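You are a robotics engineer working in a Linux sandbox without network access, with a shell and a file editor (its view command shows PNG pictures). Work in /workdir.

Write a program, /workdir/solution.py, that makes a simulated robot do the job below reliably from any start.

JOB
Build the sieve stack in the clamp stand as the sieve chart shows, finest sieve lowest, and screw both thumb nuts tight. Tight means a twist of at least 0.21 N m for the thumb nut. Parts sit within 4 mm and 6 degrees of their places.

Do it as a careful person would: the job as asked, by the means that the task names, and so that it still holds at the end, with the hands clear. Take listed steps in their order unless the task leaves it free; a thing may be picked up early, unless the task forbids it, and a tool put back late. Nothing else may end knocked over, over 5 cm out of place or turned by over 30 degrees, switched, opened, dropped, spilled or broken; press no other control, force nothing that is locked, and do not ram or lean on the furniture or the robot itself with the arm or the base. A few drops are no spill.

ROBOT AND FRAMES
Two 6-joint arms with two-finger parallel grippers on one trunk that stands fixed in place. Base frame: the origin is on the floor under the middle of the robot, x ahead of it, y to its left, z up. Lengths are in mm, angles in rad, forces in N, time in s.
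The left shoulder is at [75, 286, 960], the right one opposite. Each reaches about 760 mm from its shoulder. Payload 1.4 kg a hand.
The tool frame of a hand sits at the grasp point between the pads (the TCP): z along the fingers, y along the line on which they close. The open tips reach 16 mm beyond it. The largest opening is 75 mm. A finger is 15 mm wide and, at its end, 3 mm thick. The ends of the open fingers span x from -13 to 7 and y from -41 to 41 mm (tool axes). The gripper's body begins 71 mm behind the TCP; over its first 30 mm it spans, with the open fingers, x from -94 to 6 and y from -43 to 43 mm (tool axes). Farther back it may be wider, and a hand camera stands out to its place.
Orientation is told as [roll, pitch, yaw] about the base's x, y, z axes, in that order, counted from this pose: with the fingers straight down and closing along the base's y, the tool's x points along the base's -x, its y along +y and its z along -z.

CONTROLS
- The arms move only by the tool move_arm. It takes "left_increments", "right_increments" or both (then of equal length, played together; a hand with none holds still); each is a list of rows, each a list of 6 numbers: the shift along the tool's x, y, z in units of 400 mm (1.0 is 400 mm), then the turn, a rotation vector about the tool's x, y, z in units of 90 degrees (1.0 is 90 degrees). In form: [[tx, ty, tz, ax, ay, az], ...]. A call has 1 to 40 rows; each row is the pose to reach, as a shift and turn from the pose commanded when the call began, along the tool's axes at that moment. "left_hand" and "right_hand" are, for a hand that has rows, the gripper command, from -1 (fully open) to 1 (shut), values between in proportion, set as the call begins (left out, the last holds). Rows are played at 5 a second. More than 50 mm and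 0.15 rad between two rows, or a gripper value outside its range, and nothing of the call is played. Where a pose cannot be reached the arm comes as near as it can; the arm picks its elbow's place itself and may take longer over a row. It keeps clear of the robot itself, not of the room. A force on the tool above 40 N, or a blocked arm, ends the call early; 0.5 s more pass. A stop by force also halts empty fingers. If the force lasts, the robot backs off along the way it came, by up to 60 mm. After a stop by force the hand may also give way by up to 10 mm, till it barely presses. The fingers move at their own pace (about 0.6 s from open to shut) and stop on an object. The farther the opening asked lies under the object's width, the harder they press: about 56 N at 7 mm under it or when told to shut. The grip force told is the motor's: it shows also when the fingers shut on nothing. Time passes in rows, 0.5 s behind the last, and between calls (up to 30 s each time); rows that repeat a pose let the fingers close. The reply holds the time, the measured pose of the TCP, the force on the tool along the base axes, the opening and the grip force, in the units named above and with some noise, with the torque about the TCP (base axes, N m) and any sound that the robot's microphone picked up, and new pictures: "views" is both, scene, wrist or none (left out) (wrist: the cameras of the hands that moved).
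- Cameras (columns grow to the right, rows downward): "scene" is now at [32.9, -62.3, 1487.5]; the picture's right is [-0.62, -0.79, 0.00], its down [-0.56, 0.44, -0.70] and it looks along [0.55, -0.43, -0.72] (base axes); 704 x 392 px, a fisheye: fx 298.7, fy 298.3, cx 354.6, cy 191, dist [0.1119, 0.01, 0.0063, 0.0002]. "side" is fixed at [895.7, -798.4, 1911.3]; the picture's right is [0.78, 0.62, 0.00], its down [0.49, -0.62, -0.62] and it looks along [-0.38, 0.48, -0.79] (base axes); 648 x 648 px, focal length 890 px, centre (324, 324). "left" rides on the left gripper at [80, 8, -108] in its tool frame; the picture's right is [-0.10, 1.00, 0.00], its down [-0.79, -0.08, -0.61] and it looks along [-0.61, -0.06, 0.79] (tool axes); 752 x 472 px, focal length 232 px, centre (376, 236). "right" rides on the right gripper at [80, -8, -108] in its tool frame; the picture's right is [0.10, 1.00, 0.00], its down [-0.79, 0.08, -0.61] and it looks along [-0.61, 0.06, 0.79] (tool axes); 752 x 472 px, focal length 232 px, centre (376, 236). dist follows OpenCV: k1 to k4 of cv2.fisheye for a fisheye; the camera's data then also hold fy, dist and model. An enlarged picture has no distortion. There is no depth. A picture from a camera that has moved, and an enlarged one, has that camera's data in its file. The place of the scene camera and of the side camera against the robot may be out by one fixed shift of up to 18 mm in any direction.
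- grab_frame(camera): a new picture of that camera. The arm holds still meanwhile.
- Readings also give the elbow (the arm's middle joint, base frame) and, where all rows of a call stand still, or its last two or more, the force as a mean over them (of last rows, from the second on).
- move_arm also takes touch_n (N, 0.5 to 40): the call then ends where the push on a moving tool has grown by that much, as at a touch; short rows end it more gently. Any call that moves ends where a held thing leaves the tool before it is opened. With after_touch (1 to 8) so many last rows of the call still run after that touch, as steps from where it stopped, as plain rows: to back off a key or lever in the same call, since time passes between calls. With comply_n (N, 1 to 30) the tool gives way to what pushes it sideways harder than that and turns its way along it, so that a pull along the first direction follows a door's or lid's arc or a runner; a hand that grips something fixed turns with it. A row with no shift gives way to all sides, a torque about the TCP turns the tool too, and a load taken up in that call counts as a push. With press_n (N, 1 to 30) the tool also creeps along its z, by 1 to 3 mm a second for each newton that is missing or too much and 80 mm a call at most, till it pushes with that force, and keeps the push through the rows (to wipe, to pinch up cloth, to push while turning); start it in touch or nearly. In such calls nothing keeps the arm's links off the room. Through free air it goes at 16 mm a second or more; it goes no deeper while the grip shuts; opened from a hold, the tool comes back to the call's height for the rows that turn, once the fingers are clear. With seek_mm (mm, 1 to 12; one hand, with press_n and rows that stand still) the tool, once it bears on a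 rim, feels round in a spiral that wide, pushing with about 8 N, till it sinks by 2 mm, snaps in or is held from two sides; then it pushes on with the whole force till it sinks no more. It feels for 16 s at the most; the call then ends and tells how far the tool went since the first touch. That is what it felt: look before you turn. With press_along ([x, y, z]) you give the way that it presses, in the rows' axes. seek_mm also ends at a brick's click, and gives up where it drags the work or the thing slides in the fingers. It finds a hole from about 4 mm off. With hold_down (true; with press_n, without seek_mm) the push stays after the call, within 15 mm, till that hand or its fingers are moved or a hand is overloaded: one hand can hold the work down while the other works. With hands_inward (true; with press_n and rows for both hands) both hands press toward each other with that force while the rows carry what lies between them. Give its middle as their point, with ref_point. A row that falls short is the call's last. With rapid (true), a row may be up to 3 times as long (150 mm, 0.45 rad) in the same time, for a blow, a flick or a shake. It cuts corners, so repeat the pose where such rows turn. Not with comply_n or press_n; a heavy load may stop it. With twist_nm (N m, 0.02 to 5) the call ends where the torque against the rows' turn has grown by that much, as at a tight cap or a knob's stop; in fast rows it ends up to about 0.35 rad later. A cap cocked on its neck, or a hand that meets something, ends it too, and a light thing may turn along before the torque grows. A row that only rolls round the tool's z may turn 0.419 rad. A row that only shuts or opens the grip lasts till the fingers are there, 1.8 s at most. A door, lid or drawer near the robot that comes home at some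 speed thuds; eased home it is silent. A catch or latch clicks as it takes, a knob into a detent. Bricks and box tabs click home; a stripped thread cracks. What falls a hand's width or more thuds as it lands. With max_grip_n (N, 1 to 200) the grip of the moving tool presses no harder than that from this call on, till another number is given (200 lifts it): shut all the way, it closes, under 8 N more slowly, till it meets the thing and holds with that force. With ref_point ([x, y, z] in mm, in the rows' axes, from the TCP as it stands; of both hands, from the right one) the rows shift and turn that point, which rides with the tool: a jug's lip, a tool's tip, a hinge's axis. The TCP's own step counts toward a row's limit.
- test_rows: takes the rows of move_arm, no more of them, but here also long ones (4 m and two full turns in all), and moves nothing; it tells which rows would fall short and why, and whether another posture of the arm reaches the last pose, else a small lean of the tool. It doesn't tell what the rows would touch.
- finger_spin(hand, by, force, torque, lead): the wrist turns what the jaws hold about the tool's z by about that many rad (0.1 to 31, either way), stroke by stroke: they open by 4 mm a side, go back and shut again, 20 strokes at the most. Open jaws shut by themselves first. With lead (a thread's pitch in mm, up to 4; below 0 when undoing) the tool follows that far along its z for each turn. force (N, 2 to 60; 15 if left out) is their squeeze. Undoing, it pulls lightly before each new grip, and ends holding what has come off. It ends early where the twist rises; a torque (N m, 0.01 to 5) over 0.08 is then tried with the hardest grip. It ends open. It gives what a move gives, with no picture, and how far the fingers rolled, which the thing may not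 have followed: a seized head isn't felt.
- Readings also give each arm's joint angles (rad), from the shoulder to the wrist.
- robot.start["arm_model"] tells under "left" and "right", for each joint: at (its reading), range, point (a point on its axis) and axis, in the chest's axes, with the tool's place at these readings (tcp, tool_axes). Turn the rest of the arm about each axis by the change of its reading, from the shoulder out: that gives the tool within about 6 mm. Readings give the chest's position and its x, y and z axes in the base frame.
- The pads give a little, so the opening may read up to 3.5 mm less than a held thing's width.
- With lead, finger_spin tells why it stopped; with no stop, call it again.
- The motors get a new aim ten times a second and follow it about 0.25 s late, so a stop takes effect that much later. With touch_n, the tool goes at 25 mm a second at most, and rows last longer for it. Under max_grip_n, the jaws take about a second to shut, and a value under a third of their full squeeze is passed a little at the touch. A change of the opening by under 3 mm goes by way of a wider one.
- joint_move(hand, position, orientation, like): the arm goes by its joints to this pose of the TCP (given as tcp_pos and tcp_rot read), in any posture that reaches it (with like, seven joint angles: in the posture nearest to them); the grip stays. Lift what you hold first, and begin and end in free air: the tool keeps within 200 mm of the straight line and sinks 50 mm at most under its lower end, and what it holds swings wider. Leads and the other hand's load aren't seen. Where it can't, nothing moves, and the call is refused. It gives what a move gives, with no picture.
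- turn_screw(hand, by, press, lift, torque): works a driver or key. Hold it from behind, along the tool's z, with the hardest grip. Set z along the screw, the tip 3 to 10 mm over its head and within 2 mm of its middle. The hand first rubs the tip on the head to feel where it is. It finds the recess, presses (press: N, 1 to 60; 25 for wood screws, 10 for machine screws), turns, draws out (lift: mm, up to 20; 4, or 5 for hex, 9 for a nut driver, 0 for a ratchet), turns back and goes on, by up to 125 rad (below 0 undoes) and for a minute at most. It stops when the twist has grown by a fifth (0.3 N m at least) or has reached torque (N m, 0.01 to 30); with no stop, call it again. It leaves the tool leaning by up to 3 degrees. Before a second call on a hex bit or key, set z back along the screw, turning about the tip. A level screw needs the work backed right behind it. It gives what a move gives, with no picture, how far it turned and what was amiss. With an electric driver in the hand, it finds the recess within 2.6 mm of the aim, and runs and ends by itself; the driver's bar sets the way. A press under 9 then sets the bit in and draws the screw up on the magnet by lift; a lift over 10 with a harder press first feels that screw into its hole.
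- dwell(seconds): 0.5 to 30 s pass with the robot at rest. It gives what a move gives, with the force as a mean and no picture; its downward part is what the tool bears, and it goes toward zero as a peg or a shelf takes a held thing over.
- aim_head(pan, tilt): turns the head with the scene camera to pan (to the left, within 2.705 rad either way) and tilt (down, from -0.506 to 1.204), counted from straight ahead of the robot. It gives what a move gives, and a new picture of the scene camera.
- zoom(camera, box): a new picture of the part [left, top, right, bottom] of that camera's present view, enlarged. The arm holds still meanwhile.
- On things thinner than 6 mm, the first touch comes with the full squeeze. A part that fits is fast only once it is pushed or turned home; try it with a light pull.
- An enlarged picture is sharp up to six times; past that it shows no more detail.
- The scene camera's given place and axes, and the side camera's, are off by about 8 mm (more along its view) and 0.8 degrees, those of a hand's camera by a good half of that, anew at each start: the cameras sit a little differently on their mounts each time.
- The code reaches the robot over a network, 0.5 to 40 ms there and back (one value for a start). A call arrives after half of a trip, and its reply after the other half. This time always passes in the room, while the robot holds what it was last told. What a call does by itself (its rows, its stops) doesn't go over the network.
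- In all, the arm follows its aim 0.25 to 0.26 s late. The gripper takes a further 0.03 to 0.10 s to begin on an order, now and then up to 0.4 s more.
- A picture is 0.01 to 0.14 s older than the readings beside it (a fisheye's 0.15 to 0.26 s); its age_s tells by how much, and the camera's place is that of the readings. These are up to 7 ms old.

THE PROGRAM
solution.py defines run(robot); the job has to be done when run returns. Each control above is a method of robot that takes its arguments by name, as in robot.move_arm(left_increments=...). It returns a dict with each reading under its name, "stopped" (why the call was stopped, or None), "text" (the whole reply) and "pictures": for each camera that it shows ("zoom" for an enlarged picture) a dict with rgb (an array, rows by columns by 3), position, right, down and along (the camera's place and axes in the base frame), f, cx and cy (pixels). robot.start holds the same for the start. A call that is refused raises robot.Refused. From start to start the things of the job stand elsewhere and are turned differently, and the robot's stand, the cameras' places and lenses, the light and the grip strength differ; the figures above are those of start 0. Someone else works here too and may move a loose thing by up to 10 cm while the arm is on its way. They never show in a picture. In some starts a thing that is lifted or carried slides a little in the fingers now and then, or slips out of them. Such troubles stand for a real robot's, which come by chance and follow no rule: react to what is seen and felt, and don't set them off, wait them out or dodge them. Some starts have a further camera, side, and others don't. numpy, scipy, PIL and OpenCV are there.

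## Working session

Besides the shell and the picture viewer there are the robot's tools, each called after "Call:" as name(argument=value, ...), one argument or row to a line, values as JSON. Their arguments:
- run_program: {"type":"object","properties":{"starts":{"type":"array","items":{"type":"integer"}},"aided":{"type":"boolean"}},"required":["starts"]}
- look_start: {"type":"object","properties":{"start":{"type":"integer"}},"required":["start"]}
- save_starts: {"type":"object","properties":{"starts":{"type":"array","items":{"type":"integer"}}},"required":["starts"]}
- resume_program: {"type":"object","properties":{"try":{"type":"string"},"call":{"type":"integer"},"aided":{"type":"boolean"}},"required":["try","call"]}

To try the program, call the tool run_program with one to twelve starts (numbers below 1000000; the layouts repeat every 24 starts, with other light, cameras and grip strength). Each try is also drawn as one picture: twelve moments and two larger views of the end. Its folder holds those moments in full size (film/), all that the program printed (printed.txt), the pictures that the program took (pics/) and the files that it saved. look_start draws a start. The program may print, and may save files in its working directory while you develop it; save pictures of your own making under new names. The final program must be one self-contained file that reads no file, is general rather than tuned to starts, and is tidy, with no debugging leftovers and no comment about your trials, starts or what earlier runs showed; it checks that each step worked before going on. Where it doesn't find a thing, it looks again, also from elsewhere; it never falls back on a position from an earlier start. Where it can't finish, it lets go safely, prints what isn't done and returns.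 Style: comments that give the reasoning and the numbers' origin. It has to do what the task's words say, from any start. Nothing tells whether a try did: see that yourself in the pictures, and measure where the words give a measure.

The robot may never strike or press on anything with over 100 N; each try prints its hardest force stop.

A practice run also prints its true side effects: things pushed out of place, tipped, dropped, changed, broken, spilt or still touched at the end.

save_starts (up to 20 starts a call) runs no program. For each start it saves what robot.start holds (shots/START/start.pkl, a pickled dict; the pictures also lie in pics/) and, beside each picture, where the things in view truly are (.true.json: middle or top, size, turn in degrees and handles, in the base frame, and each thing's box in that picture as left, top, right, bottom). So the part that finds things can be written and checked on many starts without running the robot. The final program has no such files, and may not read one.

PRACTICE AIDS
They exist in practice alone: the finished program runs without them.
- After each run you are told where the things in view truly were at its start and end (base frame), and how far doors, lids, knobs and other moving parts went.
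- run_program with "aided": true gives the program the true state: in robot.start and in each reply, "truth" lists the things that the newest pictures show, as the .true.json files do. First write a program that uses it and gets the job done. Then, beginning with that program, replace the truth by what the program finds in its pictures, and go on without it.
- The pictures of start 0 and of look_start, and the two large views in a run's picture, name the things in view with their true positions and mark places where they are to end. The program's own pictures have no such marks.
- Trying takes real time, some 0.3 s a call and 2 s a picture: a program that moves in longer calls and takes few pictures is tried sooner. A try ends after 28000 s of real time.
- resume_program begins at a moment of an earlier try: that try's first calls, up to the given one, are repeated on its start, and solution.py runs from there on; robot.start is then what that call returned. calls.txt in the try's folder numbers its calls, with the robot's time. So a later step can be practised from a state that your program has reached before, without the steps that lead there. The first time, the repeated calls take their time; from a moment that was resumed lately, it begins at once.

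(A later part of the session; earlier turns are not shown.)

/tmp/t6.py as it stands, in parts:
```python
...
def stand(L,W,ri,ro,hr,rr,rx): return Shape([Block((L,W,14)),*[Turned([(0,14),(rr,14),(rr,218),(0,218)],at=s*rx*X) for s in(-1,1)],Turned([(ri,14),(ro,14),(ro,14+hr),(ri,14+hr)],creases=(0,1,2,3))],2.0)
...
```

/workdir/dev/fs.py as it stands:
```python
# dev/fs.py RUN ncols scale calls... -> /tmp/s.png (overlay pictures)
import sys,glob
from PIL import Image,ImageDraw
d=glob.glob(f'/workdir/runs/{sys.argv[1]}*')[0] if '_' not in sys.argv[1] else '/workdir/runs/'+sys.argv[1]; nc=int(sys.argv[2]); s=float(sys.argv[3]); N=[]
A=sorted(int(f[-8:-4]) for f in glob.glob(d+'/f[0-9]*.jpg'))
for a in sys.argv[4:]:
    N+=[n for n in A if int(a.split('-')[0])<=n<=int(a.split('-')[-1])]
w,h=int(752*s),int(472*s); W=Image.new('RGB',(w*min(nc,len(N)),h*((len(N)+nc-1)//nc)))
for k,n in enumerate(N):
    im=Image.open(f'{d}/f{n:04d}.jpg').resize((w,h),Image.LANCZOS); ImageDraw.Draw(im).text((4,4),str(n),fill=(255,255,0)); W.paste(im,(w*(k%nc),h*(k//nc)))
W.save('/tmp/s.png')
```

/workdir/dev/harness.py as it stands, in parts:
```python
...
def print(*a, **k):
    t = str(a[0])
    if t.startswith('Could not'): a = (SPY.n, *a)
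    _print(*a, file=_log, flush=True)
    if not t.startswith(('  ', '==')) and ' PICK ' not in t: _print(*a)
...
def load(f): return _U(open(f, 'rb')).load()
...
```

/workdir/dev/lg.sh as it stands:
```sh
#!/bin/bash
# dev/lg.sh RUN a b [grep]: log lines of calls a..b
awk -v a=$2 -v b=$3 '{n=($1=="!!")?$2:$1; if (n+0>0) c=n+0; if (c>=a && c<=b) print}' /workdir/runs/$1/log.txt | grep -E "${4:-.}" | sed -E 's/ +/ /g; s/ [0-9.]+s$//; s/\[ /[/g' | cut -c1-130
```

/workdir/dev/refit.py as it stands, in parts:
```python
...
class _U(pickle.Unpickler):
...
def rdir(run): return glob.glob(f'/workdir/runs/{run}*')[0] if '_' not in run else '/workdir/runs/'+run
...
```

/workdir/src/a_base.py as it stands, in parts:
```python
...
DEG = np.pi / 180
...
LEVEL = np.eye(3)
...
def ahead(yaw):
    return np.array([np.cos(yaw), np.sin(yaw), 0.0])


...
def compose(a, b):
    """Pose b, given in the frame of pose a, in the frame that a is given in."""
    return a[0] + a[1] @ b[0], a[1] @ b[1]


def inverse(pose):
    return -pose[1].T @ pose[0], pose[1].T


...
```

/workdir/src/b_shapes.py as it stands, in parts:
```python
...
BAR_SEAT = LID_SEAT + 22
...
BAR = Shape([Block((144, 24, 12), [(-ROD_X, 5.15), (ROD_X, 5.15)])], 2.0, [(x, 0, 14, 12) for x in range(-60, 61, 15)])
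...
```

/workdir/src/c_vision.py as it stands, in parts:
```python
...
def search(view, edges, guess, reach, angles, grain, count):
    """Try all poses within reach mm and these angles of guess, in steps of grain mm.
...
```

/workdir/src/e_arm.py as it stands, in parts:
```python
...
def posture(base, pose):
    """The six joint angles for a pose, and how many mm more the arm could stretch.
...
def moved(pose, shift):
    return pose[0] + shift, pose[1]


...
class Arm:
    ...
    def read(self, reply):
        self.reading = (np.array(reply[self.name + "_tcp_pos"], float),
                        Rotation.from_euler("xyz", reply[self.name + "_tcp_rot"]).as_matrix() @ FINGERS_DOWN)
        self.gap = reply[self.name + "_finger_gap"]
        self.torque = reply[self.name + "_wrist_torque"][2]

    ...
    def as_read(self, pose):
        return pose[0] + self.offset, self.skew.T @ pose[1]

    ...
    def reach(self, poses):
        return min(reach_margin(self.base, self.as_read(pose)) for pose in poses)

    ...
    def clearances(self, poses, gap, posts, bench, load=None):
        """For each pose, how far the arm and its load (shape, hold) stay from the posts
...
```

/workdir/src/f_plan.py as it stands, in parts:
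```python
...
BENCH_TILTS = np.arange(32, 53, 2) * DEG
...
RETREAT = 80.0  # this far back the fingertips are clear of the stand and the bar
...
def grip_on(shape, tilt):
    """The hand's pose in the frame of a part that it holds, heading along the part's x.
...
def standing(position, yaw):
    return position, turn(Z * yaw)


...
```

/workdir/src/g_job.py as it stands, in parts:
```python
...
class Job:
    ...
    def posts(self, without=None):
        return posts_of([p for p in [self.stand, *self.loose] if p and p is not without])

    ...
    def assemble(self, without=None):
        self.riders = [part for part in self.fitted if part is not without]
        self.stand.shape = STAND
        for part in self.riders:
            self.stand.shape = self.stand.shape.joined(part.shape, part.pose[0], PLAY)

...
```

View /tmp/s.png

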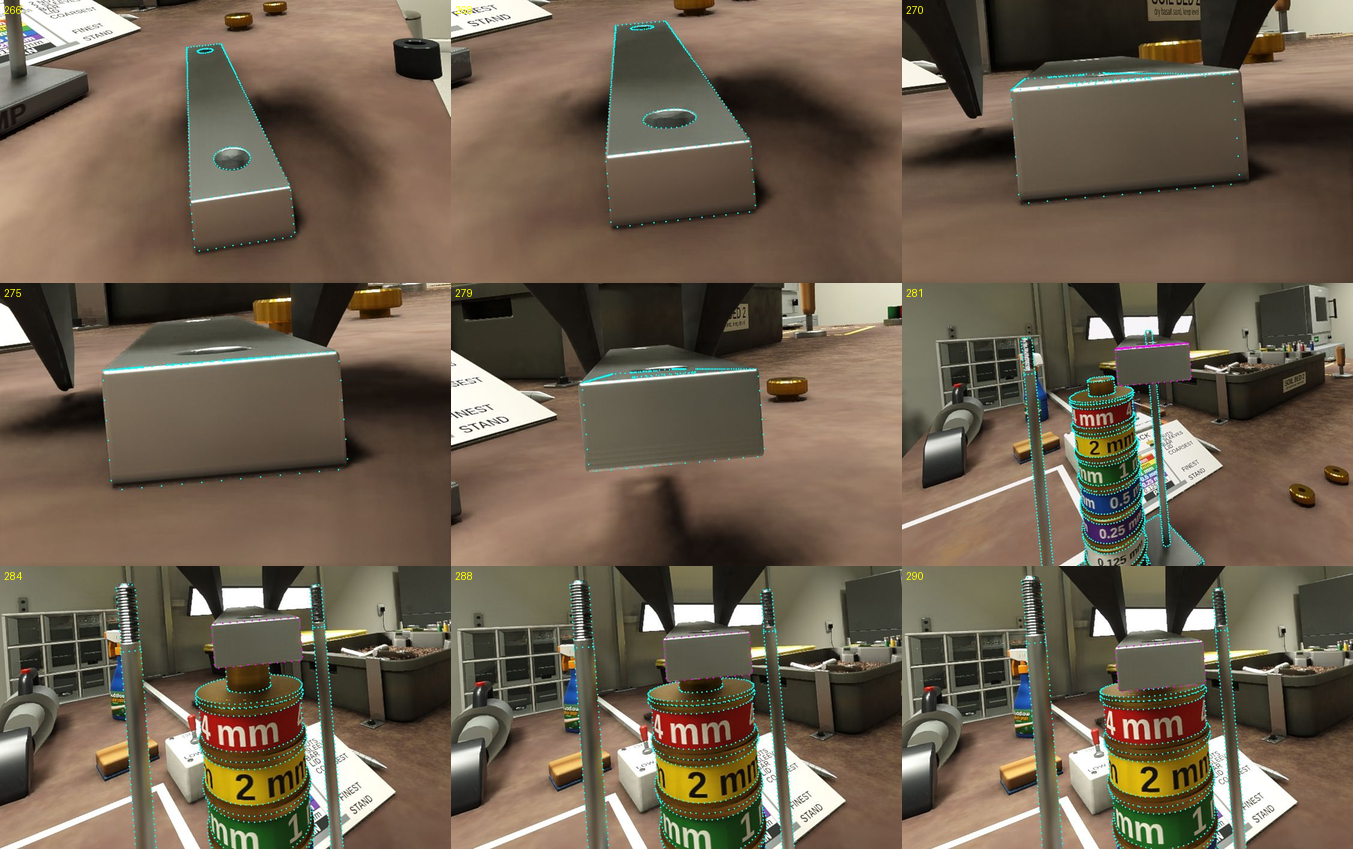

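```bash
cd /workdir && export OMP_NUM_THREADS=1 OPENBLAS_NUM_THREADS=1; python3 dev/barplan.py 039_start132 263; cat > /tmp/k.py <<'E'
exec(open('/workdir/dev/refit.py').read().split("if __name__")[0])
np.set_printoptions(precision=1,legacy='1.25')
job=_U(open(rdir(sys.argv[1])+f'/state{int(sys.argv[2]):04d}.pkl','rb')).load(); job.assemble()
bar=[p for p in job.loose if p.name=='bar'][0]; position=compose(job.stand.pose,(BAR_SEAT*Z,LEVEL))[0]; posts=job.posts(bar)
stations = (0, 10), (RETREAT, 10)
for arm in job.arms:
    print(arm.name, 'cam', compose(inverse(arm.mount),(arm.camera.eye,arm.camera.axes))[0], job.at_stand[arm][0])
    for tilt in BENCH_TILTS:
        s=''
        for yaw in (0,-20*arm.side,-30*arm.side,-40*arm.side):
            hand = compose(standing(position, yaw*DEG), grip_on(BAR, tilt)); poses = [moved(hand, up * Z - back * ahead(yaw*DEG)) for back, up in stations]
            s+=f' | {yaw}: st {round(posture(arm.base,arm.as_read(poses[0]))[1])} r {[round(arm.reach([p])) for p in poses]} c {arm.clearances(poses,42,posts,job.bench).min():.0f}'
        print(round(tilt/DEG),s)
E
python3 /tmp/k.py 039_start132 263; grep -h "PICK bar" runs/03[4-9]*/log.txt | cut -c1-100
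```

```text
left [  4.   -1.7 -19.5] [ 6.5 -1.2 -0.2]
76  | 0: r [57, 71, 84] c 16 | -20: r [77, 91, 105] c 16 | -30: r [80, 93, 101] c 14 | -90: r [-5, 6, -15] c 15 [[0.65, -1.34, 0.56], [1.18, -1.43, 1.16]] -7
80  | 0: r [66, 79, 81] c 16 | -20: r [86, 99, 91] c 16 | -30: r [89, 98, 86] c 14 | -90: r [9, 16, 2] c 15 [[0.19, -1.37, 0.29], [0.88, -1.49, 0.89]] 13
84  | 0: r [74, 86, 78] c 16 | -20: r [94, 88, 76] c 16 | -30: r [97, 84, 72] c 14 | -90: r [15, 15, 1] c 15 [[-0.36, -1.38, -0.06], [-0.72, -1.53, -0.2]] 30
88  | 0: r [81, 88, 76] c 16 | -20: r [90, 74, 61] c 15 | -30: r [86, 70, 57] c 15 | -90: r [16, 16, -4] c 15 [[-0.82, -1.37, -0.42], [-1.54, -1.48, -1.12]] 33
92  | 0: r [86, 73, 61] c 16 | -20: r [76, 60, 46] c 15 | -30: r [73, 56, 42] c 15 | -90: r [20, 20, -15] c 15 [[-1.14, -1.34, -0.7], [-1.54, -1.42, -1.34]] 28
right [  4.6   2.9 -15.4] [-5.7  0.4  2.1]
76  | 0: r [47, 61, 75] c 16 | 20: r [70, 83, 105] c 16 | 30: r [74, 87, 100] c 14 | 90: r [-1, 10, 5] c 15 [[0.54, 1.26, -0.47], [0.76, 1.37, -0.82]] -2
80  | 0: r [56, 68, 72] c 16 | 20: r [79, 91, 90] c 16 | 30: r [83, 95, 86] c 15 | 90: r [10, 20, 11] c 15 [[0.14, 1.29, -0.27], [0.25, 1.42, -0.53]] 15
84  | 0: r [64, 75, 69] c 16 | 20: r [86, 88, 76] c 16 | 30: r [90, 84, 71] c 15 | 90: r [20, 23, 9] c 15 [[-0.26, 1.31, -0.02], [-0.45, 1.45, -0.04]] 28
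88  | 0: r [70, 79, 67] c 16 | 20: r [90, 74, 61] c 15 | 30: r [87, 71, 57] c 15 | 90: r [23, 23, 10] c 15 [[-0.64, 1.3, 0.24], [-1.11, 1.44, 0.51]] 35
92  | 0: r [76, 73, 59] c 16 | 20: r [76, 61, 46] c 15 | 30: r [73, 57, 42] c 15 | 90: r [24, 25, 6] c 15 [[-0.95, 1.28, 0.47], [-1.48, 1.4, 0.87]] 35
left 50.0 302.511814850441 -29.794401323941766 6.122181066354153
left 92.0 -29.794401323941766 -89.79440132394177 7.826894394471285
left cam [  91.     5.5 -105. ] [  4.   -1.7 -19.5]
32  | 0: st -71 r [-49, -8] c 15 | -20: st -60 r [-42, 6] c 15 | -30: st -59 r [-41, 7] c 13 | -40: st -61 r [-42, 3] c 14
34  | 0: st -63 r [-44, -3] c 15 | -20: st -51 r [-36, 12] c 15 | -30: st -50 r [-35, 13] c 12 | -40: st -52 r [-36, 10] c 13
36  | 0: st -55 r [-38, 2] c 15 | -20: st -42 r [-30, 18] c 15 | -30: st -41 r [-29, 19] c 12 | -40: st -43 r [-30, 16] c 11
38  | 0: st -47 r [-33, 7] c 15 | -20: st -33 r [-23, 24] c 15 | -30: st -32 r [-22, 26] c 11 | -40: st -34 r [-24, 22] c 10
40  | 0: st -39 r [-27, 13] c 15 | -20: st -24 r [-17, 31] c 15 | -30: st -23 r [-16, 32] c 10 | -40: st -25 r [-17, 28] c 9
42  | 0: st -31 r [-22, 18] c 15 | -20: st -15 r [-11, 37] c 15 | -30: st -13 r [-9, 38] c 10 | -40: st -16 r [-11, 35] c 7
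44  | 0: st -23 r [-16, 23] c 15 | -20: st -6 r [-4, 43] c 15 | -30: st -4 r [-3, 45] c 10 | -40: st -7 r [-5, 41] c 6
46  | 0: st -15 r [-10, 29] c 15 | -20: st 3 r [2, 49] c 15 | -30: st 5 r [3, 51] c 10 | -40: st 2 r [2, 47] c 5
48  | 0: st -7 r [-5, 34] c 15 | -20: st 12 r [8, 56] c 15 | -30: st 14 r [10, 58] c 10 | -40: st 11 r [8, 53] c 4
50  | 0: st 1 r [1, 40] c 15 | -20: st 20 r [14, 62] c 15 | -30: st 23 r [16, 64] c 10 | -40: st 20 r [14, 60] c 4
52  | 0: st 9 r [6, 45] c 15 | -20: st 29 r [20, 68] c 15 | -30: st 32 r [22, 70] c 11 | -40: st 29 r [20, 66] c 4
right cam [  79.6   -6.3 -107.1] [  4.6   2.9 -15.4]
32  | 0: st -80 r [-56, -16] c 15 | 20: st -68 r [-48, 0] c 15 | 30: st -66 r [-46, 2] c 13 | 40: st -67 r [-47, 0] c 14
34  | 0: st -72 r [-51, -11] c 15 | 20: st -59 r [-41, 6] c 15 | 30: st -57 r [-40, 8] c 13 | 40: st -57 r [-40, 6] c 13
36  | 0: st -65 r [-45, -6] c 15 | 20: st -50 r [-35, 12] c 15 | 30: st -48 r [-33, 15] c 12 | 40: st -48 r [-34, 13] c 11
38  | 0: st -57 r [-40, -1] c 15 | 20: st -41 r [-29, 18] c 15 | 30: st -38 r [-27, 21] c 11 | 40: st -39 r [-28, 19] c 10
40  | 0: st -49 r [-35, 4] c 15 | 20: st -32 r [-23, 25] c 15 | 30: st -29 r [-21, 27] c 11 | 40: st -30 r [-21, 25] c 9
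42  | 0: st -42 r [-29, 9] c 15 | 20: st -23 r [-16, 31] c 15 | 30: st -20 r [-14, 34] c 10 | 40: st -21 r [-15, 32] c 7
44  | 0: st -34 r [-24, 14] c 15 | 20: st -15 r [-10, 37] c 15 | 30: st -11 r [-8, 40] c 10 | 40: st -12 r [-9, 38] c 6
46  | 0: st -26 r [-18, 19] c 15 | 20: st -6 r [-4, 43] c 15 | 30: st -2 r [-2, 47] c 10 | 40: st -3 r [-2, 44] c 5
48  | 0: st -18 r [-13, 25] c 15 | 20: st 3 r [2, 49] c 15 | 30: st 7 r [5, 53] c 10 | 40: st 6 r [4, 51] c 4
50  | 0: st -11 r [-8, 30] c 15 | 20: st 12 r [8, 55] c 15 | 30: st 16 r [11, 59] c 11 | 40: st 15 r [10, 57] c 4
52  | 0: st -3 r [-2, 35] c 15 | 20: st 20 r [14, 62] c 15 | 30: st 24 r [17, 65] c 11 | 40: st 23 r [16, 63] c 4
300 t=492 PICK bar [ 409.  -198.7  802.7] right tilt 38 yaw 84/-10 ease 13
326 t=533 PICK bar [ 554.5  -93.1 1006.7] left tilt 80 yaw -10/-90 ease 13
336 t=581 PICK bar [311.2 -74.5 784.8] right tilt 38 yaw 90/-7 ease 14
363 t=620 PICK bar [440.9  -3.6 988.8] left tilt 78 yaw -7/-67 ease 14
268 t=408 PICK bar [367.6 -93.6 772.3] left tilt 38 yaw 268/-19 ease 13
295 t=455 PICK bar [511.3   0.9 976.3] right tilt 78 yaw -19/91 ease 13
272 t=409 PICK bar [414.4 -34.6 781.5] left tilt 40 yaw 273/-10 ease 13
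295 t=442 PICK bar [564.7  64.5 985.5] right tilt 80 yaw -10/90 ease 13
281 t=426 PICK bar [ 312.2 -200.5  771.2] right tilt 38 yaw 87/1 ease 14
309 t=466 PICK bar [466.3 -92.1 975.2] left tilt 78 yaw 1/-89 ease 14
526 t=736 PICK bar [505.7 -60.8 784.6] left tilt 52 yaw 302/-0 ease 6
568 t=804 PICK bar [621.5  19.2 988.6] right tilt 80 yaw -0/90 ease 5
275 t=404 PICK bar [494.4 -74.5 782.8] right tilt 50 yaw 302/30 ease 3
315 t=459 PICK bar [609.7   6.1 986.8] right tilt 80 yaw 30/90 ease 3
418 t=589 PICK bar [615.9   6.7 987.2] right tilt 80 yaw 31/90 ease 5
559 t=788 PICK bar [617.    4.5 980.6] right tilt 90 yaw 33/90 ease 4
591 t=848 PICK bar [617.6   3.9 981.2] right tilt 84 yaw 31/90 ease 4
623 t=905 PICK bar [687.4 362.4 782.8] left tilt 38 yaw 90/-30 ease -64
651 t=958 PICK bar [617.6   6.7 980.3] right tilt 80 yaw 30/90 ease 3
683 t=1015 PICK bar [617.1   4.1 982. ] right tilt 90 yaw 32/90 ease 2
295 t=434 PICK bar [ 303.7 -195.1  797.2] right tilt 38 yaw 87/-0 ease 14
320 t=471 PICK bar [ 456.8  -87.8 1001.2] left tilt 78 yaw -0/-90 ease 14
268 t=422 PICK bar [424.9 -36.8 767.8] left tilt 42 yaw 274/-10 ease 11
301 t=464 PICK bar [573.4  63.8 971.8] right tilt 82 yaw -10/90 ease 12
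263 t=407 PICK bar [493.7 -70.3 799. ] left tilt 50 yaw 303/-30 ease 6
292 t=446 PICK bar [ 608.7   10.7 1003. ] left tilt 92 yaw -30/-90 ease 8
337 t=512 PICK bar [ 613.2   11.9 1004.3] left tilt 82 yaw -31/-90 ease 7
447 t=662 PICK bar [ 617.4   14.7 1004.7] left tilt 88 yaw -31/-90 ease 6
276 t=387 PICK bar [ 346.9 -226.8  792.7] right tilt 38 yaw 89/-19 ease 12
307 t=429 PICK bar [ 501.8 -127.3  996.7] left tilt 82 yaw -19/-89 ease 12
414 t=632 PICK bar [ 434.3 -112.8  787.2] right tilt 50 yaw 85/30 ease 10
448 t=677 PICK bar [558.8   9.3 991.2] right tilt 84 yaw 30/90 ease 12
483 t=731 PICK bar [457.  120.7 787.2] left tilt 50 yaw 281/-9 ease 10
527 t=799 PICK bar [558.6   9.1 991.2] right tilt 88 yaw -9/91 ease 10
375 t=531 PICK bar [ 434.8 -233.1  785.5] right tilt 40 yaw 356/0 ease 13
407 t=585 PICK bar [ 434.2 -235.2  785.5] right tilt 44 yaw 356/-1 ease 13
434 t=628 PICK bar [559.9 -96.5 989.5] left tilt 84 yaw -1/-91 ease 11
292 t=382 PICK bar [ 412.4 -198.4  804.5] right tilt 38 yaw 96/-1 ease 11
323 t=425 PICK bar [ 578.5 -129.8 1008.5] left tilt 92 yaw -1/-91 ease 10
```

```bash
cd /workdir && for s in 127 132 134 135 138 142; do echo "== $s"; awk '/PICK pan/{f=1} /PICK 0.125/{f=0} f' runs/039_start$s/log.txt | grep -E "PICK|miss|lowered|Could" | sed -E 's/ +/ /g; s/\[ /[/g; s/ yaw -?[0-9]+\.0 stand.*//; s/ gap [0-9.]+//' | cut -c1-100; done
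```

```text
== 127
22 t=50 PICK pan [573.5 198.5 767.8] left tilt 42 yaw -11/-12 ease 13
 42 miss [2.4 1. 16.9] lean 0.7 true [3. 1. 17.] tilt 1
 45 miss [1.4 2.6 11.4] lean 0.1 true [2. 3. 11.] tilt 0
 47 miss [-0.1 0.3 10. ] lean 0.3 true [1. 0. 10.] tilt 0
 49 lowered [0.3 0.4 1.6] cmd [3. -1.7 -2.2]
 50 miss [0.2 -0.7 3.5] lean 0.4 true [1. -1. 3.] tilt 0
 52 miss [2. -0.3 14.1] lean 0.3 true [3. -0.4 14. ] tilt 0
 54 miss [0.8 -0.3 12.5] lean 0.2 true [2. -0.4 12. ] tilt 0
 56 lowered [0.9 0.8 -0.3] cmd [2.6 -1.4 -0.6]
 57 miss [-0.7 0.8 0.6] lean 0.8 true [0. 1. 0.] tilt 0
== 132
24 t=55 PICK pan [607.7 144.2 799. ] left tilt 44 yaw -16/-8 ease 13
 42 miss [-3.6 -1.6 14.9] lean 0.4 true [-4. -2. 15.] tilt 1
 47 miss [-0.5 0.8 7.7] lean 0.4 true [0. 0. 8.] tilt 0
 49 lowered [0.3 0.1 -0.1] cmd [2.8 -2.8 3. ]
 50 miss [-0.6 0.6 0.7] lean 0.9 true [1. 0. 0.] tilt 0
== 134
22 t=45 PICK pan [516.8 11.2 792.6] right tilt 38 yaw 20/13 ease 13
 39 miss [-0.8 1.4 15.3] lean 0.4 true [0. 1. 15.] tilt 1
 44 miss [-1.2 -0.2 9.1] lean 0.5 true [0. 0. 9.] tilt 1
 48 miss [-0.2 -0.5 9.8] lean 0.6 true [1. -1. 10.] tilt 0
 50 lowered [0.6 0.1 2.2] cmd [3.6 0.4 -1.9]
 51 miss [1.6 -0.7 4.4] lean 1.3 true [2. -1. 4.] tilt 1
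 53 miss [2.4 -0.3 15. ] lean 0.3 true [2.9 -0.5 15. ] tilt 1
 56 miss [0.6 0.4 11.5] lean 0.8 true [0.9 0.5 11. ] tilt 0
 58 lowered [1.6 -0.9 -0.5] cmd [2.2 1. 0.7]
 59 miss [-0.9 -0.6 0.8] lean 0.3 true [0. -1. 1.] tilt 0
== 135
22 t=50 PICK pan [535.2 146. 787.2] left tilt 44 yaw -18/-8 ease 13
 40 miss [-0.4 1.7 17.9] lean 0.4 true [0. 2. 17.] tilt 1
 42 miss [-0.9 -0.7 10.7] lean 1.4 true [1. -1. 11.] tilt 1
 44 miss [2.1 0.5 9.7] lean 0.0 true [3. 1. 9.] tilt 1
 46 miss [0.8 0.9 8.2] lean 0.4 true [1. 1. 8.] tilt 1
 48 lowered [2.1 -1.3 2.1] cmd [0.2 -2.5 -3.7]
 49 miss [4.8 1.2 5. ] lean 1.0 true [5. 1. 5.] tilt 1
 51 miss [6.1 1.2 13.8] lean 0.9 true [6. 1.7 13. ] tilt 0
 54 miss [-0.7 -1. 11.6] lean 0.0 true [-0. -1.3 12. ] tilt 1
 57 miss [-0.4 -1.5 10.3] lean 0.0 true [-0. -1.3 10. ] tilt 0
 59 miss [-1.7 -0.4 10.4] lean 0.7 true [1. -0.3 10. ] tilt 0
 63 miss [2.1 2.1 5.8] lean 0.3 true [3. 1.7 6. ] tilt 1
 67 miss [2. 1.3 12. ] lean 0.3 true [3. 1.7 12. ] tilt 0
 69 miss [-0.3 -0.4 9.9] lean 0.1 true [1. -0.3 10. ] tilt 1
 71 lowered [0.7 -0.2 1.5] cmd [2. -1.4 -2. ]
 72 miss [-2.2 -1.2 3.5] lean 0.5 true [0. -1. 3.] tilt 0
 74 miss [-4. 0.8 13. ] lean 0.5 true [-4. 1.3 13. ] tilt 1
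 79 miss [-0.4 0.8 11.6] lean 0.7 true [1. 1.3 11. ] tilt 0
 81 lowered [3.2 -2.2 3.2] cmd [-0.2 0.2 -4.7]
 82 miss [7.3 -3.6 5.3] lean 0.6 true [8. -4. 5.] tilt 1
 84 miss [11. -3.1 15.8] lean 0.3 true [11. -2.5 16. ] tilt 0
 89 miss [-1.2 2.4 10.1] lean 0.7 true [1. 2.5 10. ] tilt 0
 94 miss [2.3 -0.5 10.4] lean 0.2 true [2. 0.5 10. ] tilt 1
 96 miss [-0.5 1.8 7.9] lean 0.3 true [-0. 2.5 8. ] tilt 1
 101 miss [0.1 -0.8 10.6] lean 0.3 true [1. -0.5 10. ] tilt 0
 103 lowered [1.6 -2.5 0.3] cmd [0.6 -1. -1.8]
 104 miss [-2.2 -0.9 3.2] lean 1.1 true [0. -1. 1.] tilt 0
106 Could not fit the pan: the pan stops 4 mm from its seat.
 117 lowered [11.3 -3.5 21.9] cmd [-2. 0.8 -3.5]
137 t=233 PICK pan [547. 140.7 787.2] left tilt 38 yaw -18/-16 ease 12
 155 miss [-0.1 2. 16.2] lean 0.1 true [0. 2. 16.] tilt 0
 157 miss [-1.9 1.7 9.3] lean 0.7 true [0. 2. 9.] tilt 0
 159 miss [1.7 -1.4 10.1] lean 0.6 true [2. -2. 10.] tilt 1
 164 miss [1.9 1.9 9.5] lean 0.2 true [2. 2. 9.] tilt 0
 167 miss [0.7 -1.2 11.7] lean 0.1 true [1. -1. 12.] tilt 0
 169 lowered [-0.9 -1.3 -0.5] cmd [2.3 0.2 -0.9]
 170 miss [-0.9 -0.3 1.3] lean 0.8 true [1. 0. 1.] tilt 0
== 138
22 t=52 PICK pan [558.8 41.6 785.5] right tilt 42 yaw 34/8 ease 12
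 40 miss [1.3 1.4 18.5] lean 1.4 true [2. 1. 18.] tilt 1
 42 miss [0.4 -3.2 8. ] lean 0.5 true [2. -3. 8.] tilt 0
 45 miss [0.6 -0.9 10.1] lean 0.4 true [1. -1. 10.] tilt 0
 47 lowered [1.4 0.4 2.9] cmd [2.6 0.3 -1.8]
 48 miss [0. 0.9 4.4] lean 0.9 true [2. 1. 4.] tilt 0
 50 miss [2.5 0.8 14.3] lean 0.2 true [3. 0.3 14. ] tilt 0
 52 miss [-2.2 1. 9.7] lean 0.8 true [-0. 0.3 9. ] tilt 0
 55 miss [0.3 1. 10.7] lean 0.5 true [1. 1.3 11. ] tilt 1
 57 lowered [1.4 0.2 2.7] cmd [2.2 3.1 -1.9]
 58 miss [-1.3 -0.8 3.5] lean 1.2 true [1. -1. 3.] tilt 0
 60 miss [-2.5 -1.4 14.8] lean 0.2 true [-2. -1.3 15. ] tilt 0
 64 miss [-0.3 1. 9.6] lean 0.4 true [0. 0.7 9. ] tilt 0
 66 lowered [1.1 1.4 2.7] cmd [1.1 0.5 -2.6]
 67 miss [3.9 1.8 5.1] lean 0.8 true [4. 2. 5.] tilt 0
 69 miss [5.8 1.6 12.7] lean 0.1 true [6. 1.6 12. ] tilt 0
 74 miss [0.4 -0.8 10.7] lean 0.7 true [1. -0.4 10. ] tilt 0
 76 lowered [1.4 0.2 2.5] cmd [0.3 1. -2.3]
 77 miss [-3.6 0.5 4.3] lean 1.3 true [-2. 0. 4.] tilt 1
79 Could not fit the pan: the pan stops 6 mm from its seat.
 90 lowered [4.4 4.8 20.9] cmd [-0.8 -2.3 -4.3]
111 t=191 PICK pan [561.6 47.9 785.5] right tilt 46 yaw 35/8 ease 11
 129 miss [-0.7 1.1 16.7] lean 0.3 true [1. 1. 16.] tilt 1
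 132 miss [0.1 -1.3 7.9] lean 0.5 true [1. -1. 8.] tilt 1
 136 miss [1.2 -2.4 9.9] lean 0.1 true [2. -2. 10.] tilt 0
 138 miss [0.8 0.3 11.3] lean 0.1 true [1. 0. 11.] tilt 0
 140 lowered [0.5 0.3 0.8] cmd [3. 0.9 -0. ]
 141 miss [-1.4 0.5 2.1] lean 0.5 true [1. 0. 2.] tilt 0
== 142
26 t=54 PICK pan [518.3 8. 804.5] right tilt 38 yaw 34/11 ease 12
 43 miss [-1. -1.3 15.2] lean 0.7 true [-1. -2. 15.] tilt 1
 46 miss [0.4 -1.9 9.1] lean 0.3 true [1. -2. 9.] tilt 0
 49 miss [0.4 -0.6 10.8] lean 0.1 true [1. -1. 11.] tilt 0
 51 lowered [1.8 0.5 3.7] cmd [0.9 0.9 -3.4]
 52 miss [2.5 0.3 5. ] lean 0.7 true [3. 0. 5.] tilt 0
 54 miss [2.1 0.1 14.5] lean 0.7 true [3. 0.4 14. ] tilt 0
 56 miss [1.1 -0.8 10.4] lean 0.8 true [2. -0.6 10. ] tilt 1
 61 miss [0.6 -0.2 9.7] lean 0.3 true [1. -0.6 9. ] tilt 0
 63 lowered [1.1 -0.9 -0.4] cmd [1.8 0.1 0.1]
 64 miss [-0.9 -0. 1.1] lean 0.4 true [0. 0. 1.] tilt 0
```

```bash
cd /workdir && cat > dev/st.py <<'E'
# statistics of misses from aided logs: python3 dev/st.py 039
import re,sys,glob,numpy as np,collections
np.set_printoptions(precision=1,suppress=True,legacy='1.25')
B=collections.defaultdict(list); D=collections.defaultdict(list); C=collections.Counter(); N=collections.Counter(); L=collections.Counter()
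vec=lambda s:np.array([float(x) for x in s.split()])
for f in [g for r in sys.argv[1:] for g in sorted(glob.glob(f'/workdir/runs/{r}*/log.txt'))]:
    last=None; low=False
    for l in open(f):
        m=re.search(r'PICK (.*?) \[.*tilt (\d+) yaw (-?\d+)/(-?\d+)',l)
        if m: name=m[1].split()[0]+('L' if int(m[2])>60 else ''); yaw=np.radians(int(m[4])); R=np.array([[np.cos(yaw),np.sin(yaw),0],[-np.sin(yaw),np.cos(yaw),0],[0,0,1]]); N[name]+=1; last=None
        if 'lowered' in l: low=True; C[name]+=1
        m=re.search(r'miss \[(.*?)\]',l)
        if m:
            L[name]+=1; t=re.search(r'true \[(.*?)\]',l); e=vec(m[1])
            if t and not low: B[name].append(R@(vec(t[1])-e))
            if low and last is not None: D[name].append(R@((vec(t[1]) if t else e)-last))
            last=vec(t[1]) if t else e; low=False
for k in N: print(f'{k:7} picks {N[k]} lowers {C[k]} looks {L[k]} bias',np.median(B[k],0) if B[k] else '',np.std(B[k],0) if B[k] else '','drift',np.median(D[k],0)[:2],np.std(D[k],0)[:2])
E
python3 dev/st.py 039; python3 dev/st.py 036 037 038
```

```text
pan     picks 8 lowers 19 looks 72 bias [ 0.6  0.1 -0.1] [0.6 0.4 0.3] drift [0.  0.1] [2.5 1.4]
0.125   picks 6 lowers 7 looks 29 bias [ 0.9 -0.2 -0.3] [0.5 0.3 0.4] drift [0. 0.] [1.3 1.4]
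0.25    picks 6 lowers 6 looks 23 bias [ 0.7 -0.3 -0.5] [ 0.8  0.3 13.7] drift [0.9 0.1] [0.9 0.7]
0.5     picks 6 lowers 7 looks 27 bias [ 0.8 -0.  -0.5] [ 0.7  0.4 10.7] drift [1.  0.2] [2.1 1.1]
1       picks 6 lowers 6 looks 20 bias [ 0.6 -0.1 -0.8] [ 1.   0.3 12.3] drift [-0.6 -0.8] [1.6 0.8]
2       picks 6 lowers 7 looks 26 bias [ 0.9 -0.3 -0.7] [ 0.7  0.3 11.1] drift [0. 0.] [0.7 0.5]
4       picks 6 lowers 6 looks 20 bias [ 1.  -0.2 -0.8] [ 0.8  0.8 12.8] drift [ 0.8 -0.3] [0.4 0.7]
lid     picks 6 lowers 6 looks 21 bias [ 0.5 -0.2 -0.4] [0.7 0.4 0.4] drift [0.2 0. ] [0.8 0.7]
bar     picks 8 lowers 8 looks 34 bias [-0.8 -0.   0.1] [0.6 0.6 1.6] drift [ 0. -0.] [1.1 0.8]
barL    picks 9 lowers 8 looks 47 bias [-0.6 -0.1 -0.7] [0.5 0.5 0.9] drift [0. 0.] [0.6 0.7]
sleeve  picks 13 lowers 15 looks 47 bias [ 0.1 -0.  -0.6] [1.  0.5 0.8] drift [ 0.4 -0.1] [1.  0.5]
nut     picks 15 lowers 16 looks 59 bias [ 0.9  0.1 -0.4] [1.  0.5 0.3] drift [-0.7 -0.5] [0.8 0.5]
pan     picks 6 lowers 9 looks 36 bias   drift [-0.  -0.2] [1.7 0.8]
0.125   picks 6 lowers 8 looks 32 bias   drift [0.1 0.5] [1.  0.5]
0.25    picks 7 lowers 8 looks 32 bias   drift [ 1.3 -0.1] [1.  1.1]
0.5     picks 6 lowers 6 looks 23 bias   drift [ 1.  -0.1] [0.9 0.5]
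1       picks 6 lowers 6 looks 20 bias   drift [0.5 0.7] [0.6 0.4]
2       picks 8 lowers 8 looks 38 bias   drift [0.4 0.1] [0.9 0.5]
4       picks 6 lowers 6 looks 23 bias   drift [0.9 0. ] [0.8 0.6]
lid     picks 6 lowers 6 looks 20 bias   drift [1.4 0.1] [1.2 0.5]
bar     picks 7 lowers 6 looks 26 bias   drift [0.1 0.1] [0.4 0.6]
barL    picks 11 lowers 6 looks 36 bias   drift [0.1 0.1] [0.5 0.5]
sleeve  picks 10 lowers 14 looks 44 bias   drift [0.3 0.2] [3.9 0.9]
nut     picks 6 lowers 6 looks 26 bias   drift [-0.1  0.1] [0.9 0.5]
```

```bash
cd /workdir && grep -H -B0 "left the tool" runs/0*/log.txt | cut -c1-150; grep -h "Could not" runs/03[4-9]*/log.txt | sed -E 's/^[0-9]+ //' | sort | uniq -c | sort -rn | head -40; dev/lg.sh 038_start108 600 700 'BAR r6|PICK'
```

```text
runs/031_start51/log.txt:  !! 1054 stopped in row 6 (right hand): the held thing left the tool; the commanded pose is now the measured one []
runs/031_start51/log.txt:1054 Could not fit the nut: the right arm was stopped (stopped in row 6 (right hand): the held thing left the tool; the comma
--
runs/031_start54/log.txt:  !! 361 stopped in row 1 (right hand): the held thing left the tool; the commanded pose is now the measured one []
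runs/031_start54/log.txt:361 Could not fit the bar: the right arm was stopped (stopped in row 1 (right hand): the held thing left the tool; the comman
--
runs/034_start53/log.txt:  !! 670 stopped in row 26 (right hand): the held thing left the tool; the commanded pose is now the measured one []
runs/034_start53/log.txt:676 Could not run the right nut down: the right arm was stopped (stopped in row 26 (right hand): the held thing left the tool
--
runs/034_start53/log.txt:  !! 854 stopped in row 7 (right hand): the held thing left the tool; the commanded pose is now the measured one []
runs/034_start53/log.txt:857 Could not screw the left nut tight: the right arm was stopped (stopped in row 7 (right hand): the held thing left the too
--
runs/036_start55/log.txt:  !! 917 stopped in row 5 (left hand): the held thing left the tool; the commanded pose is now the measured one []
--
runs/036_start55/log.txt:  !! 966 stopped in row 12 (left hand): the held thing left the tool; the commanded pose is now the measured one []
--
runs/037_start61/log.txt:  !! 516 stopped in row 19 (right hand): the held thing left the tool; the commanded pose is now the measured one []
--
runs/039_start135/log.txt:  !! 461 stopped in row 6 (right hand): the held thing left the tool; the commanded pose is now the measured one [('heard', 
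--
runs/039_start138/log.txt:  !! 387 stopped in row 6 (right hand): the held thing left the tool; the commanded pose is now the measured one []
      8 Could not fit the sleeve: the sleeve is not to be seen.
      7 Could not fit the bar: the left hand's camera does not find the stand.
      4 Could not screw the left nut tight: the left arm has no free way.
      4 Could not fit the bar: the bar is not where it was seen before.
      3 Could not fit the sleeve: the left hand's camera does not find the stand.
      2 Could not fit the bar: the right hand has lost its hold.
      2 Could not fit the bar: the right arm falls short.
      2 Could not fit the bar: the left arm has no free way.
      1 Could not screw the left nut tight: the right arm was stopped (stopped in row 7 (right hand): the held thing left the tool; the commanded pose is now the measured one).
      1 Could not run the right nut down: the right arm was stopped (stopped in row 26 (right hand): the held thing left the tool; the commanded pose is now the measured one).
      1 Could not fit the sleeve: the sleeve stops 31 mm from its seat.
      1 Could not fit the sleeve: the sleeve stops 27 mm from its seat.
      1 Could not fit the sleeve: the sleeve stops 26 mm from its seat.
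      1 Could not fit the sleeve: the sleeve does not come to rest over its seat.
      1 Could not fit the sleeve: the right arm was stopped (stopped in row 1 (right hand): the force on the tool passed its limit at 40 N (the readings are from after the stop); the commanded pose is now the measured one).
      1 Could not fit the pan: the pan stops 6 mm from its seat.
      1 Could not fit the pan: the pan stops 4 mm from its seat.
      1 Could not fit the pan: the left hand's camera does not find the stand.
      1 Could not fit the nut: the nut is not where it was seen before.
      1 Could not fit the bar: the right hand's camera does not find the stand.
      1 Could not fit the bar: the bar is not to be seen.
      1 Could not fit the bar: the bar does not come to rest over its seat.
      1 Could not fit the 2 mm sieve: the right arm falls short.
      1 Could not fit the 2 mm sieve: the 2 mm sieve does not come to rest over its seat.
      1 Could not fit the 1 mm sieve: the 1 mm sieve is not where it was seen before.
      1 Could not fit the 0.25 mm sieve: the 0.25 mm sieve is not where it was seen before.
 612 BAR r6 s0.25 d [-0.1 5.5 -1.2] a [1.3 -3.4 -2.7]
 623 BAR r6 s0.27 d [1.5 0.5 -7.5] a [3.7 -2.5 -1.7]
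623 t=905 PICK bar [687.4 362.4 782.8] left tilt 38 yaw 90/-30 ease -64
 640 BAR r6 s0.33 d [1.2 1.3 -3.6] a [0.6 -5.7 -0.2]
 651 BAR r6 s0.63 d [1.6 0. -6.9] a [0.1 -6.4 -0. ]
651 t=958 PICK bar [617.6 6.7 980.3] right tilt 80 yaw 30/90 ease 3
 672 BAR r6 s0.33 d [1.8 5.6 -3.3] a [0.6 -5.7 -0.7]
 683 BAR r6 s0.62 d [1.1 -2.6 -5.2] a [-0. -6.2 1.9]
683 t=1015 PICK bar [617.1 4.1 982. ] right tilt 90 yaw 32/90 ease 2
```

```bash
cd /workdir && dev/lg.sh 039_start135 483 560 'PICK|miss|BAR|Could'| head -40; dev/lg.sh 039_start134 470 505 | head -40; grep -c . runs/039*/printed.txt; grep -h calls runs/039*/printed.txt | cut -c1-40
```

```text
 483 BAR r6 s0.19 d [-1.5 -1.7 6.5] a [-0.3 0.7 0. ]
483 t=731 PICK bar [457. 120.7 787.2] left tilt 50 yaw 281/-9 ease 10
 487 BAR r25 s0.69 d [-0.3 -22.8 -1.3] a [-4.4 1.9 0.9]
 491 BAR r7 s0.60 d [-1.5 1.6 0.1] a [1.3 -0.8 0.2]
 493 BAR r5 s0.63 d [1. 0.9 0.7] a [-0.2 -2.1 0.4]
 498 BAR r5 s0.62 d [0.4 -0.6 0.3] a [-0.1 0.1 0.3]
 502 BAR r6 s0.66 d [0.6 1.2 -0.2] a [0.3 -0.4 -0.2]
 504 BAR r5 s0.70 d [-0.3 0.3 0.2] a [0.1 -0.1 0.1]
 507 BAR r3 s0.72 d [-0.5 0.1 -0.1] a [-0.1 0.2 -0.1]
 507 miss [-0.2 3.6 12.6] lean 0.9 gap 23.0 true [-1. 4. 11.] tilt 179 yaw 169.0 stand [565.0, 10.0] -90.0 0
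 512 BAR r3 s0.76 d [-0. 0. 0.1] a [0.2 -0.1 -0. ]
 512 miss [0.1 2.8 2. ] lean 0.6 gap 23.0 true [0. 3. 2.] tilt 180 yaw 169.0 stand [565.0, 10.0] -90.0 0
 514 BAR r3 s0.74 d [-0. 0. -0.] a [-0.1 0. 0. ]
 514 miss [1. 0.4 5.3] lean 0.0 gap 23.0 true [1. 1. 5.] tilt 180 yaw 169.0 stand [565.0, 10.0] -90.0 0
 516 BAR r3 s0.73 d [0.1 0. 0. ] a [0. -0. 0.]
 516 miss [1. -0.3 3. ] lean 0.1 gap 23.0 true [1. 0. 3.] tilt 179 yaw 169.0 stand [565.0, 10.0] -90.0 0
 518 BAR r3 s0.72 d [0. -0. -0.] a [-0. 0. -0.]
 518 miss [3.6 -1.6 12.3] lean 0.1 gap 23.0 true [2. -0.3 12. ] tilt 179 yaw 169.0 stand [565.0, 10.0] -90.0 0
 520 BAR r3 s0.74 d [-0.1 0. -0. ] a [-0.1 0. -0.1]
 520 miss [-1.1 1.3 -0.1] lean 0.5 gap 23.0 true [-1. 1.7 0. ] tilt 180 yaw 169.0 stand [565.0, 10.0] -90.0 0
 523 BAR r3 s0.71 d [0. 0. -0.] a [0. -0. 0.1]
 523 miss [0.8 -0.6 5. ] lean 0.3 gap 23.0 true [1. 0.7 5. ] tilt 179 yaw 169.0 stand [565.0, 10.0] -90.0 0
 525 BAR r3 s0.72 d [0.1 -0. 0. ] a [0. -0. 0.]
 525 miss [-0.9 -0.2 0.7] lean 0.4 gap 23.0 true [-1. 0. 0.] tilt 180 yaw 168.0 stand [565.0, 10.0] -90.0 0
527 t=799 PICK bar [558.6 9.1 991.2] right tilt 88 yaw -9/91 ease 10
 532 BAR r8 s0.61 d [1.4 -0.9 -0.5] a [0.5 0.2 -0.6]
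 534 BAR r7 s0.74 d [0.7 -2.1 -1.3] a [-0.6 0.4 0.1]
 536 BAR r5 s0.72 d [-1.9 -1. -0. ] a [-0.1 -0.2 0.1]
 539 BAR r5 s0.73 d [-0.1 -0.1 0.8] a [0.2 -0.3 0. ]
 543 BAR r6 s0.63 d [-1.9 0.9 -2.9] a [0. 1.2 -0.3]
 545 BAR r5 s0.86 d [-0.1 0.2 0.1] a [0.1 0. 0.1]
 553 BAR r3 s0.85 d [-0. -0.2 -0. ] a [0.2 -0.1 0.1]
 553 miss [-2.2 -0.3 53.2] lean 0.7 gap 23.6 true [-2. 0. 52.] tilt 179 yaw -90.0 stand [565.0, 10.0] -90.0 0
 556 BAR r3 s0.87 d [-0. -0. -0.1] a [-0.1 0. 0. ]
 556 miss [-0.8 -0.5 46. ] lean 0.4 gap 23.6 true [-1. -1. 44.] tilt 179 yaw -90.0 stand [565.0, 10.0] -90.0 0
 472 ASM r12 s0.75 d [0.2 0.4 -1. ] a [0.1 0.3 -0.1] top [2.2 -0.4]
 472 NUT r6 s0.79 d [-0.1 -0.1 0.2] a [0. -0.2 0. ]
== checkpoint 472 t 620 wall 903
472 t=620 PICK nut [333.5 12.1 792.6] right tilt 38 yaw 49/28 ease 14
 475 NUT r25 s0.47 d [15.3 13.7 -3.3] a [0.5 -1.1 0. ]
 477 NUT r7 s0.36 d [-2.8 -6.3 3.7] a [1.4 -1.7 0. ]
477 Could not fit the nut: the nut is not where it was seen before.
 492 ASM r45 s0.61 d [4. -28.4 -12.4] a [-2.1 -0.7 -0.5] top [2.1 -0.5]
 493 ASM r10 s0.64 d [2.3 -0.1 0.5] a [-0.5 0. -2.2] top [2.1 -0.7]
 496 ASM r45 s0.68 d [17.8 -17.2 -9.7] a [-2.3 -1.8 -0.7] top [2.1 -0.6]
 497 ASM r10 s0.68 d [-1.2 0.1 -0.4] a [-0.1 -0.1 -0.2] top [2. -0.9]
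 497 survey 1 of 1 bench 792.7 [501.8 -127.3 792.7]
497 t=668 PICK nut [333.3 11.8 792.6] right tilt 42 yaw 49/28 ease 13
 500 NUT r25 s0.58 d [6. 9.5 -1.2] a [1.1 -0.9 0. ]
 504 NUT r7 s0.58 d [-1.2 -2.1 1.3] a [-0.3 0.8 -0. ]
runs/039_start127/printed.txt:2
runs/039_start132/printed.txt:4
runs/039_start134/printed.txt:3
runs/039_start135/printed.txt:4
runs/039_start138/printed.txt:4
runs/039_start142/printed.txt:2
calls 541 t 771.8 wall 1075 {'move_arm':
calls 664 t 962.0 wall 1289 {'move_arm':
calls 530 t 712.1 wall 1021 {'move_arm':
calls 753 t 1097.3 wall 1432 {'move_arm'
calls 686 t 898.0 wall 1240 {'move_arm':
calls 525 t 656.1 wall 982 {'move_arm': 
```

```bash
cd /workdir && export OMP_NUM_THREADS=1 OPENBLAS_NUM_THREADS=1; cat dev/ds.py dev/ed.py; cat dev/refit.py | head -30; python3 dev/fs.py 039_start134 4 0.45 475-477 500-510
```

```text
# neutral dataset access: D(run) -> list of dicts; view(d), shp(desc), oth(d)
exec(open('/workdir/dev/v.py').read())
G=globals()
def D(run):
    if not os.path.exists(f'/workdir/data/{run}.pkl'):
        P={int(np.array(Image.open(f).convert('RGB')).astype(np.int64).sum()):f for f in glob.glob(f'/workdir/runs/{run}/pics/*zoom.png')}
        pickle.dump([d|dict(file=P.get(d['sum'])) for d in pickle.load(open(f'/workdir/runs/{run}/fits.pkl','rb'))],open(f'/workdir/data/{run}.pkl','wb'))
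    return pickle.load(open(f'/workdir/data/{run}.pkl','rb'))
def view(d): return View(np.array(Image.open(d['file']).convert('RGB')),*d['cam'])
def kind(d): return d['shape'] if isinstance(d['shape'],str) else d['shape'][0]
def shp(s,play=0.8):
    if isinstance(s,str): return G[s]
    if s[0]=='GRIPPER': return gripper(abs(s[1]))
    S=STAND
    for k,at in s[1]: S=S.joined(G[k],at,play)
    return S
def oth(d): return [(shp(s),p) for s,p in d['others']]
def told(d):
    j=json.load(open(d['file'][:-4]+'.json')); return np.array(j['position'],float),turn(turn_vector(np.c_[j['right'],j['down'],j['along']].astype(float)))
def err(d,pose):
    """offset and turn (deg) from the told camera to the camera in the job's frame, at a point 130 mm ahead"""
    cam=compose(compose(d['guess'],inverse(pose)),d['cam'][:2]); t=told(d)
    return (t[0]+130*t[1][:,2])-(cam[0]+130*cam[1][:,2]),turn_vector(cam[1]@t[1].T)/DEG
def sub(f, a, b, n=1):
    f='/workdir/'+(f if '/' in f else f'src/{f}.py'); s=open(f).read(); assert s.count(a)>=1, (f,a); assert n==0 or s.count(a)==n, (f,a,s.count(a)); open(f,'w').write(s.replace(a,b))
def cut(f,a,b,new):
    f='/workdir/'+(f if '/' in f else f'src/{f}.py'); s=open(f).read(); i=s.index(a); j=s.index(b,i) if b else len(s); open(f,'w').write(s[:i]+new+s[j:])
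# offline access to the fits of a run: fits(run) -> (call, views, shape, guess, reach, tilt, yaw, others, grain, fit)
exec(open('/workdir/dev/v.py').read())
G=globals(); SPY=None
class _U(pickle.Unpickler):
    def persistent_load(s,k): return G[k]
def rdir(run): return glob.glob(f'/workdir/runs/{run}*')[0] if '_' not in run else '/workdir/runs/'+run
def fits(run):
    d=rdir(run); P={}
    for f in sorted(glob.glob(d+'/pics/*zoom.png')):
        im=np.array(Image.open(f).convert('RGB')); P[int(im.astype(np.int64).sum())]=im
    for n,vs,*rest in _U(open(d+'/fits.pkl','rb')).load():
        yield (n,[View(P[v[4]],*v[:4]) for v in vs],*rest)
def sname(shape): return next((k for k in ('SIEVE','LID','BAR','SLEEVE','NUT','STAND','FINGERTIPS','RODS') if G[k] is shape),'ASM')
if __name__=='__main__' and len(sys.argv)>1:
    T=0
    for n,views,shape,guess,reach,tilt,yaw,others,grain,old in fits(sys.argv[1]):
        t0=time.time(); f=locate(views,shape,guess,reach,tilt,yaw,others,grain); dt=time.time()-t0; T+=dt
        if norm(f.pose[0]-old.pose[0])>1.0 or abs(f.support-old.support)>.03 or dt>1.5: print(n,sname(shape),reach,f'{old.support:.2f}->{f.support:.2f}',f.pose[0]-old.pose[0],f'{dt:.1f}s')
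    print('time',T)
```

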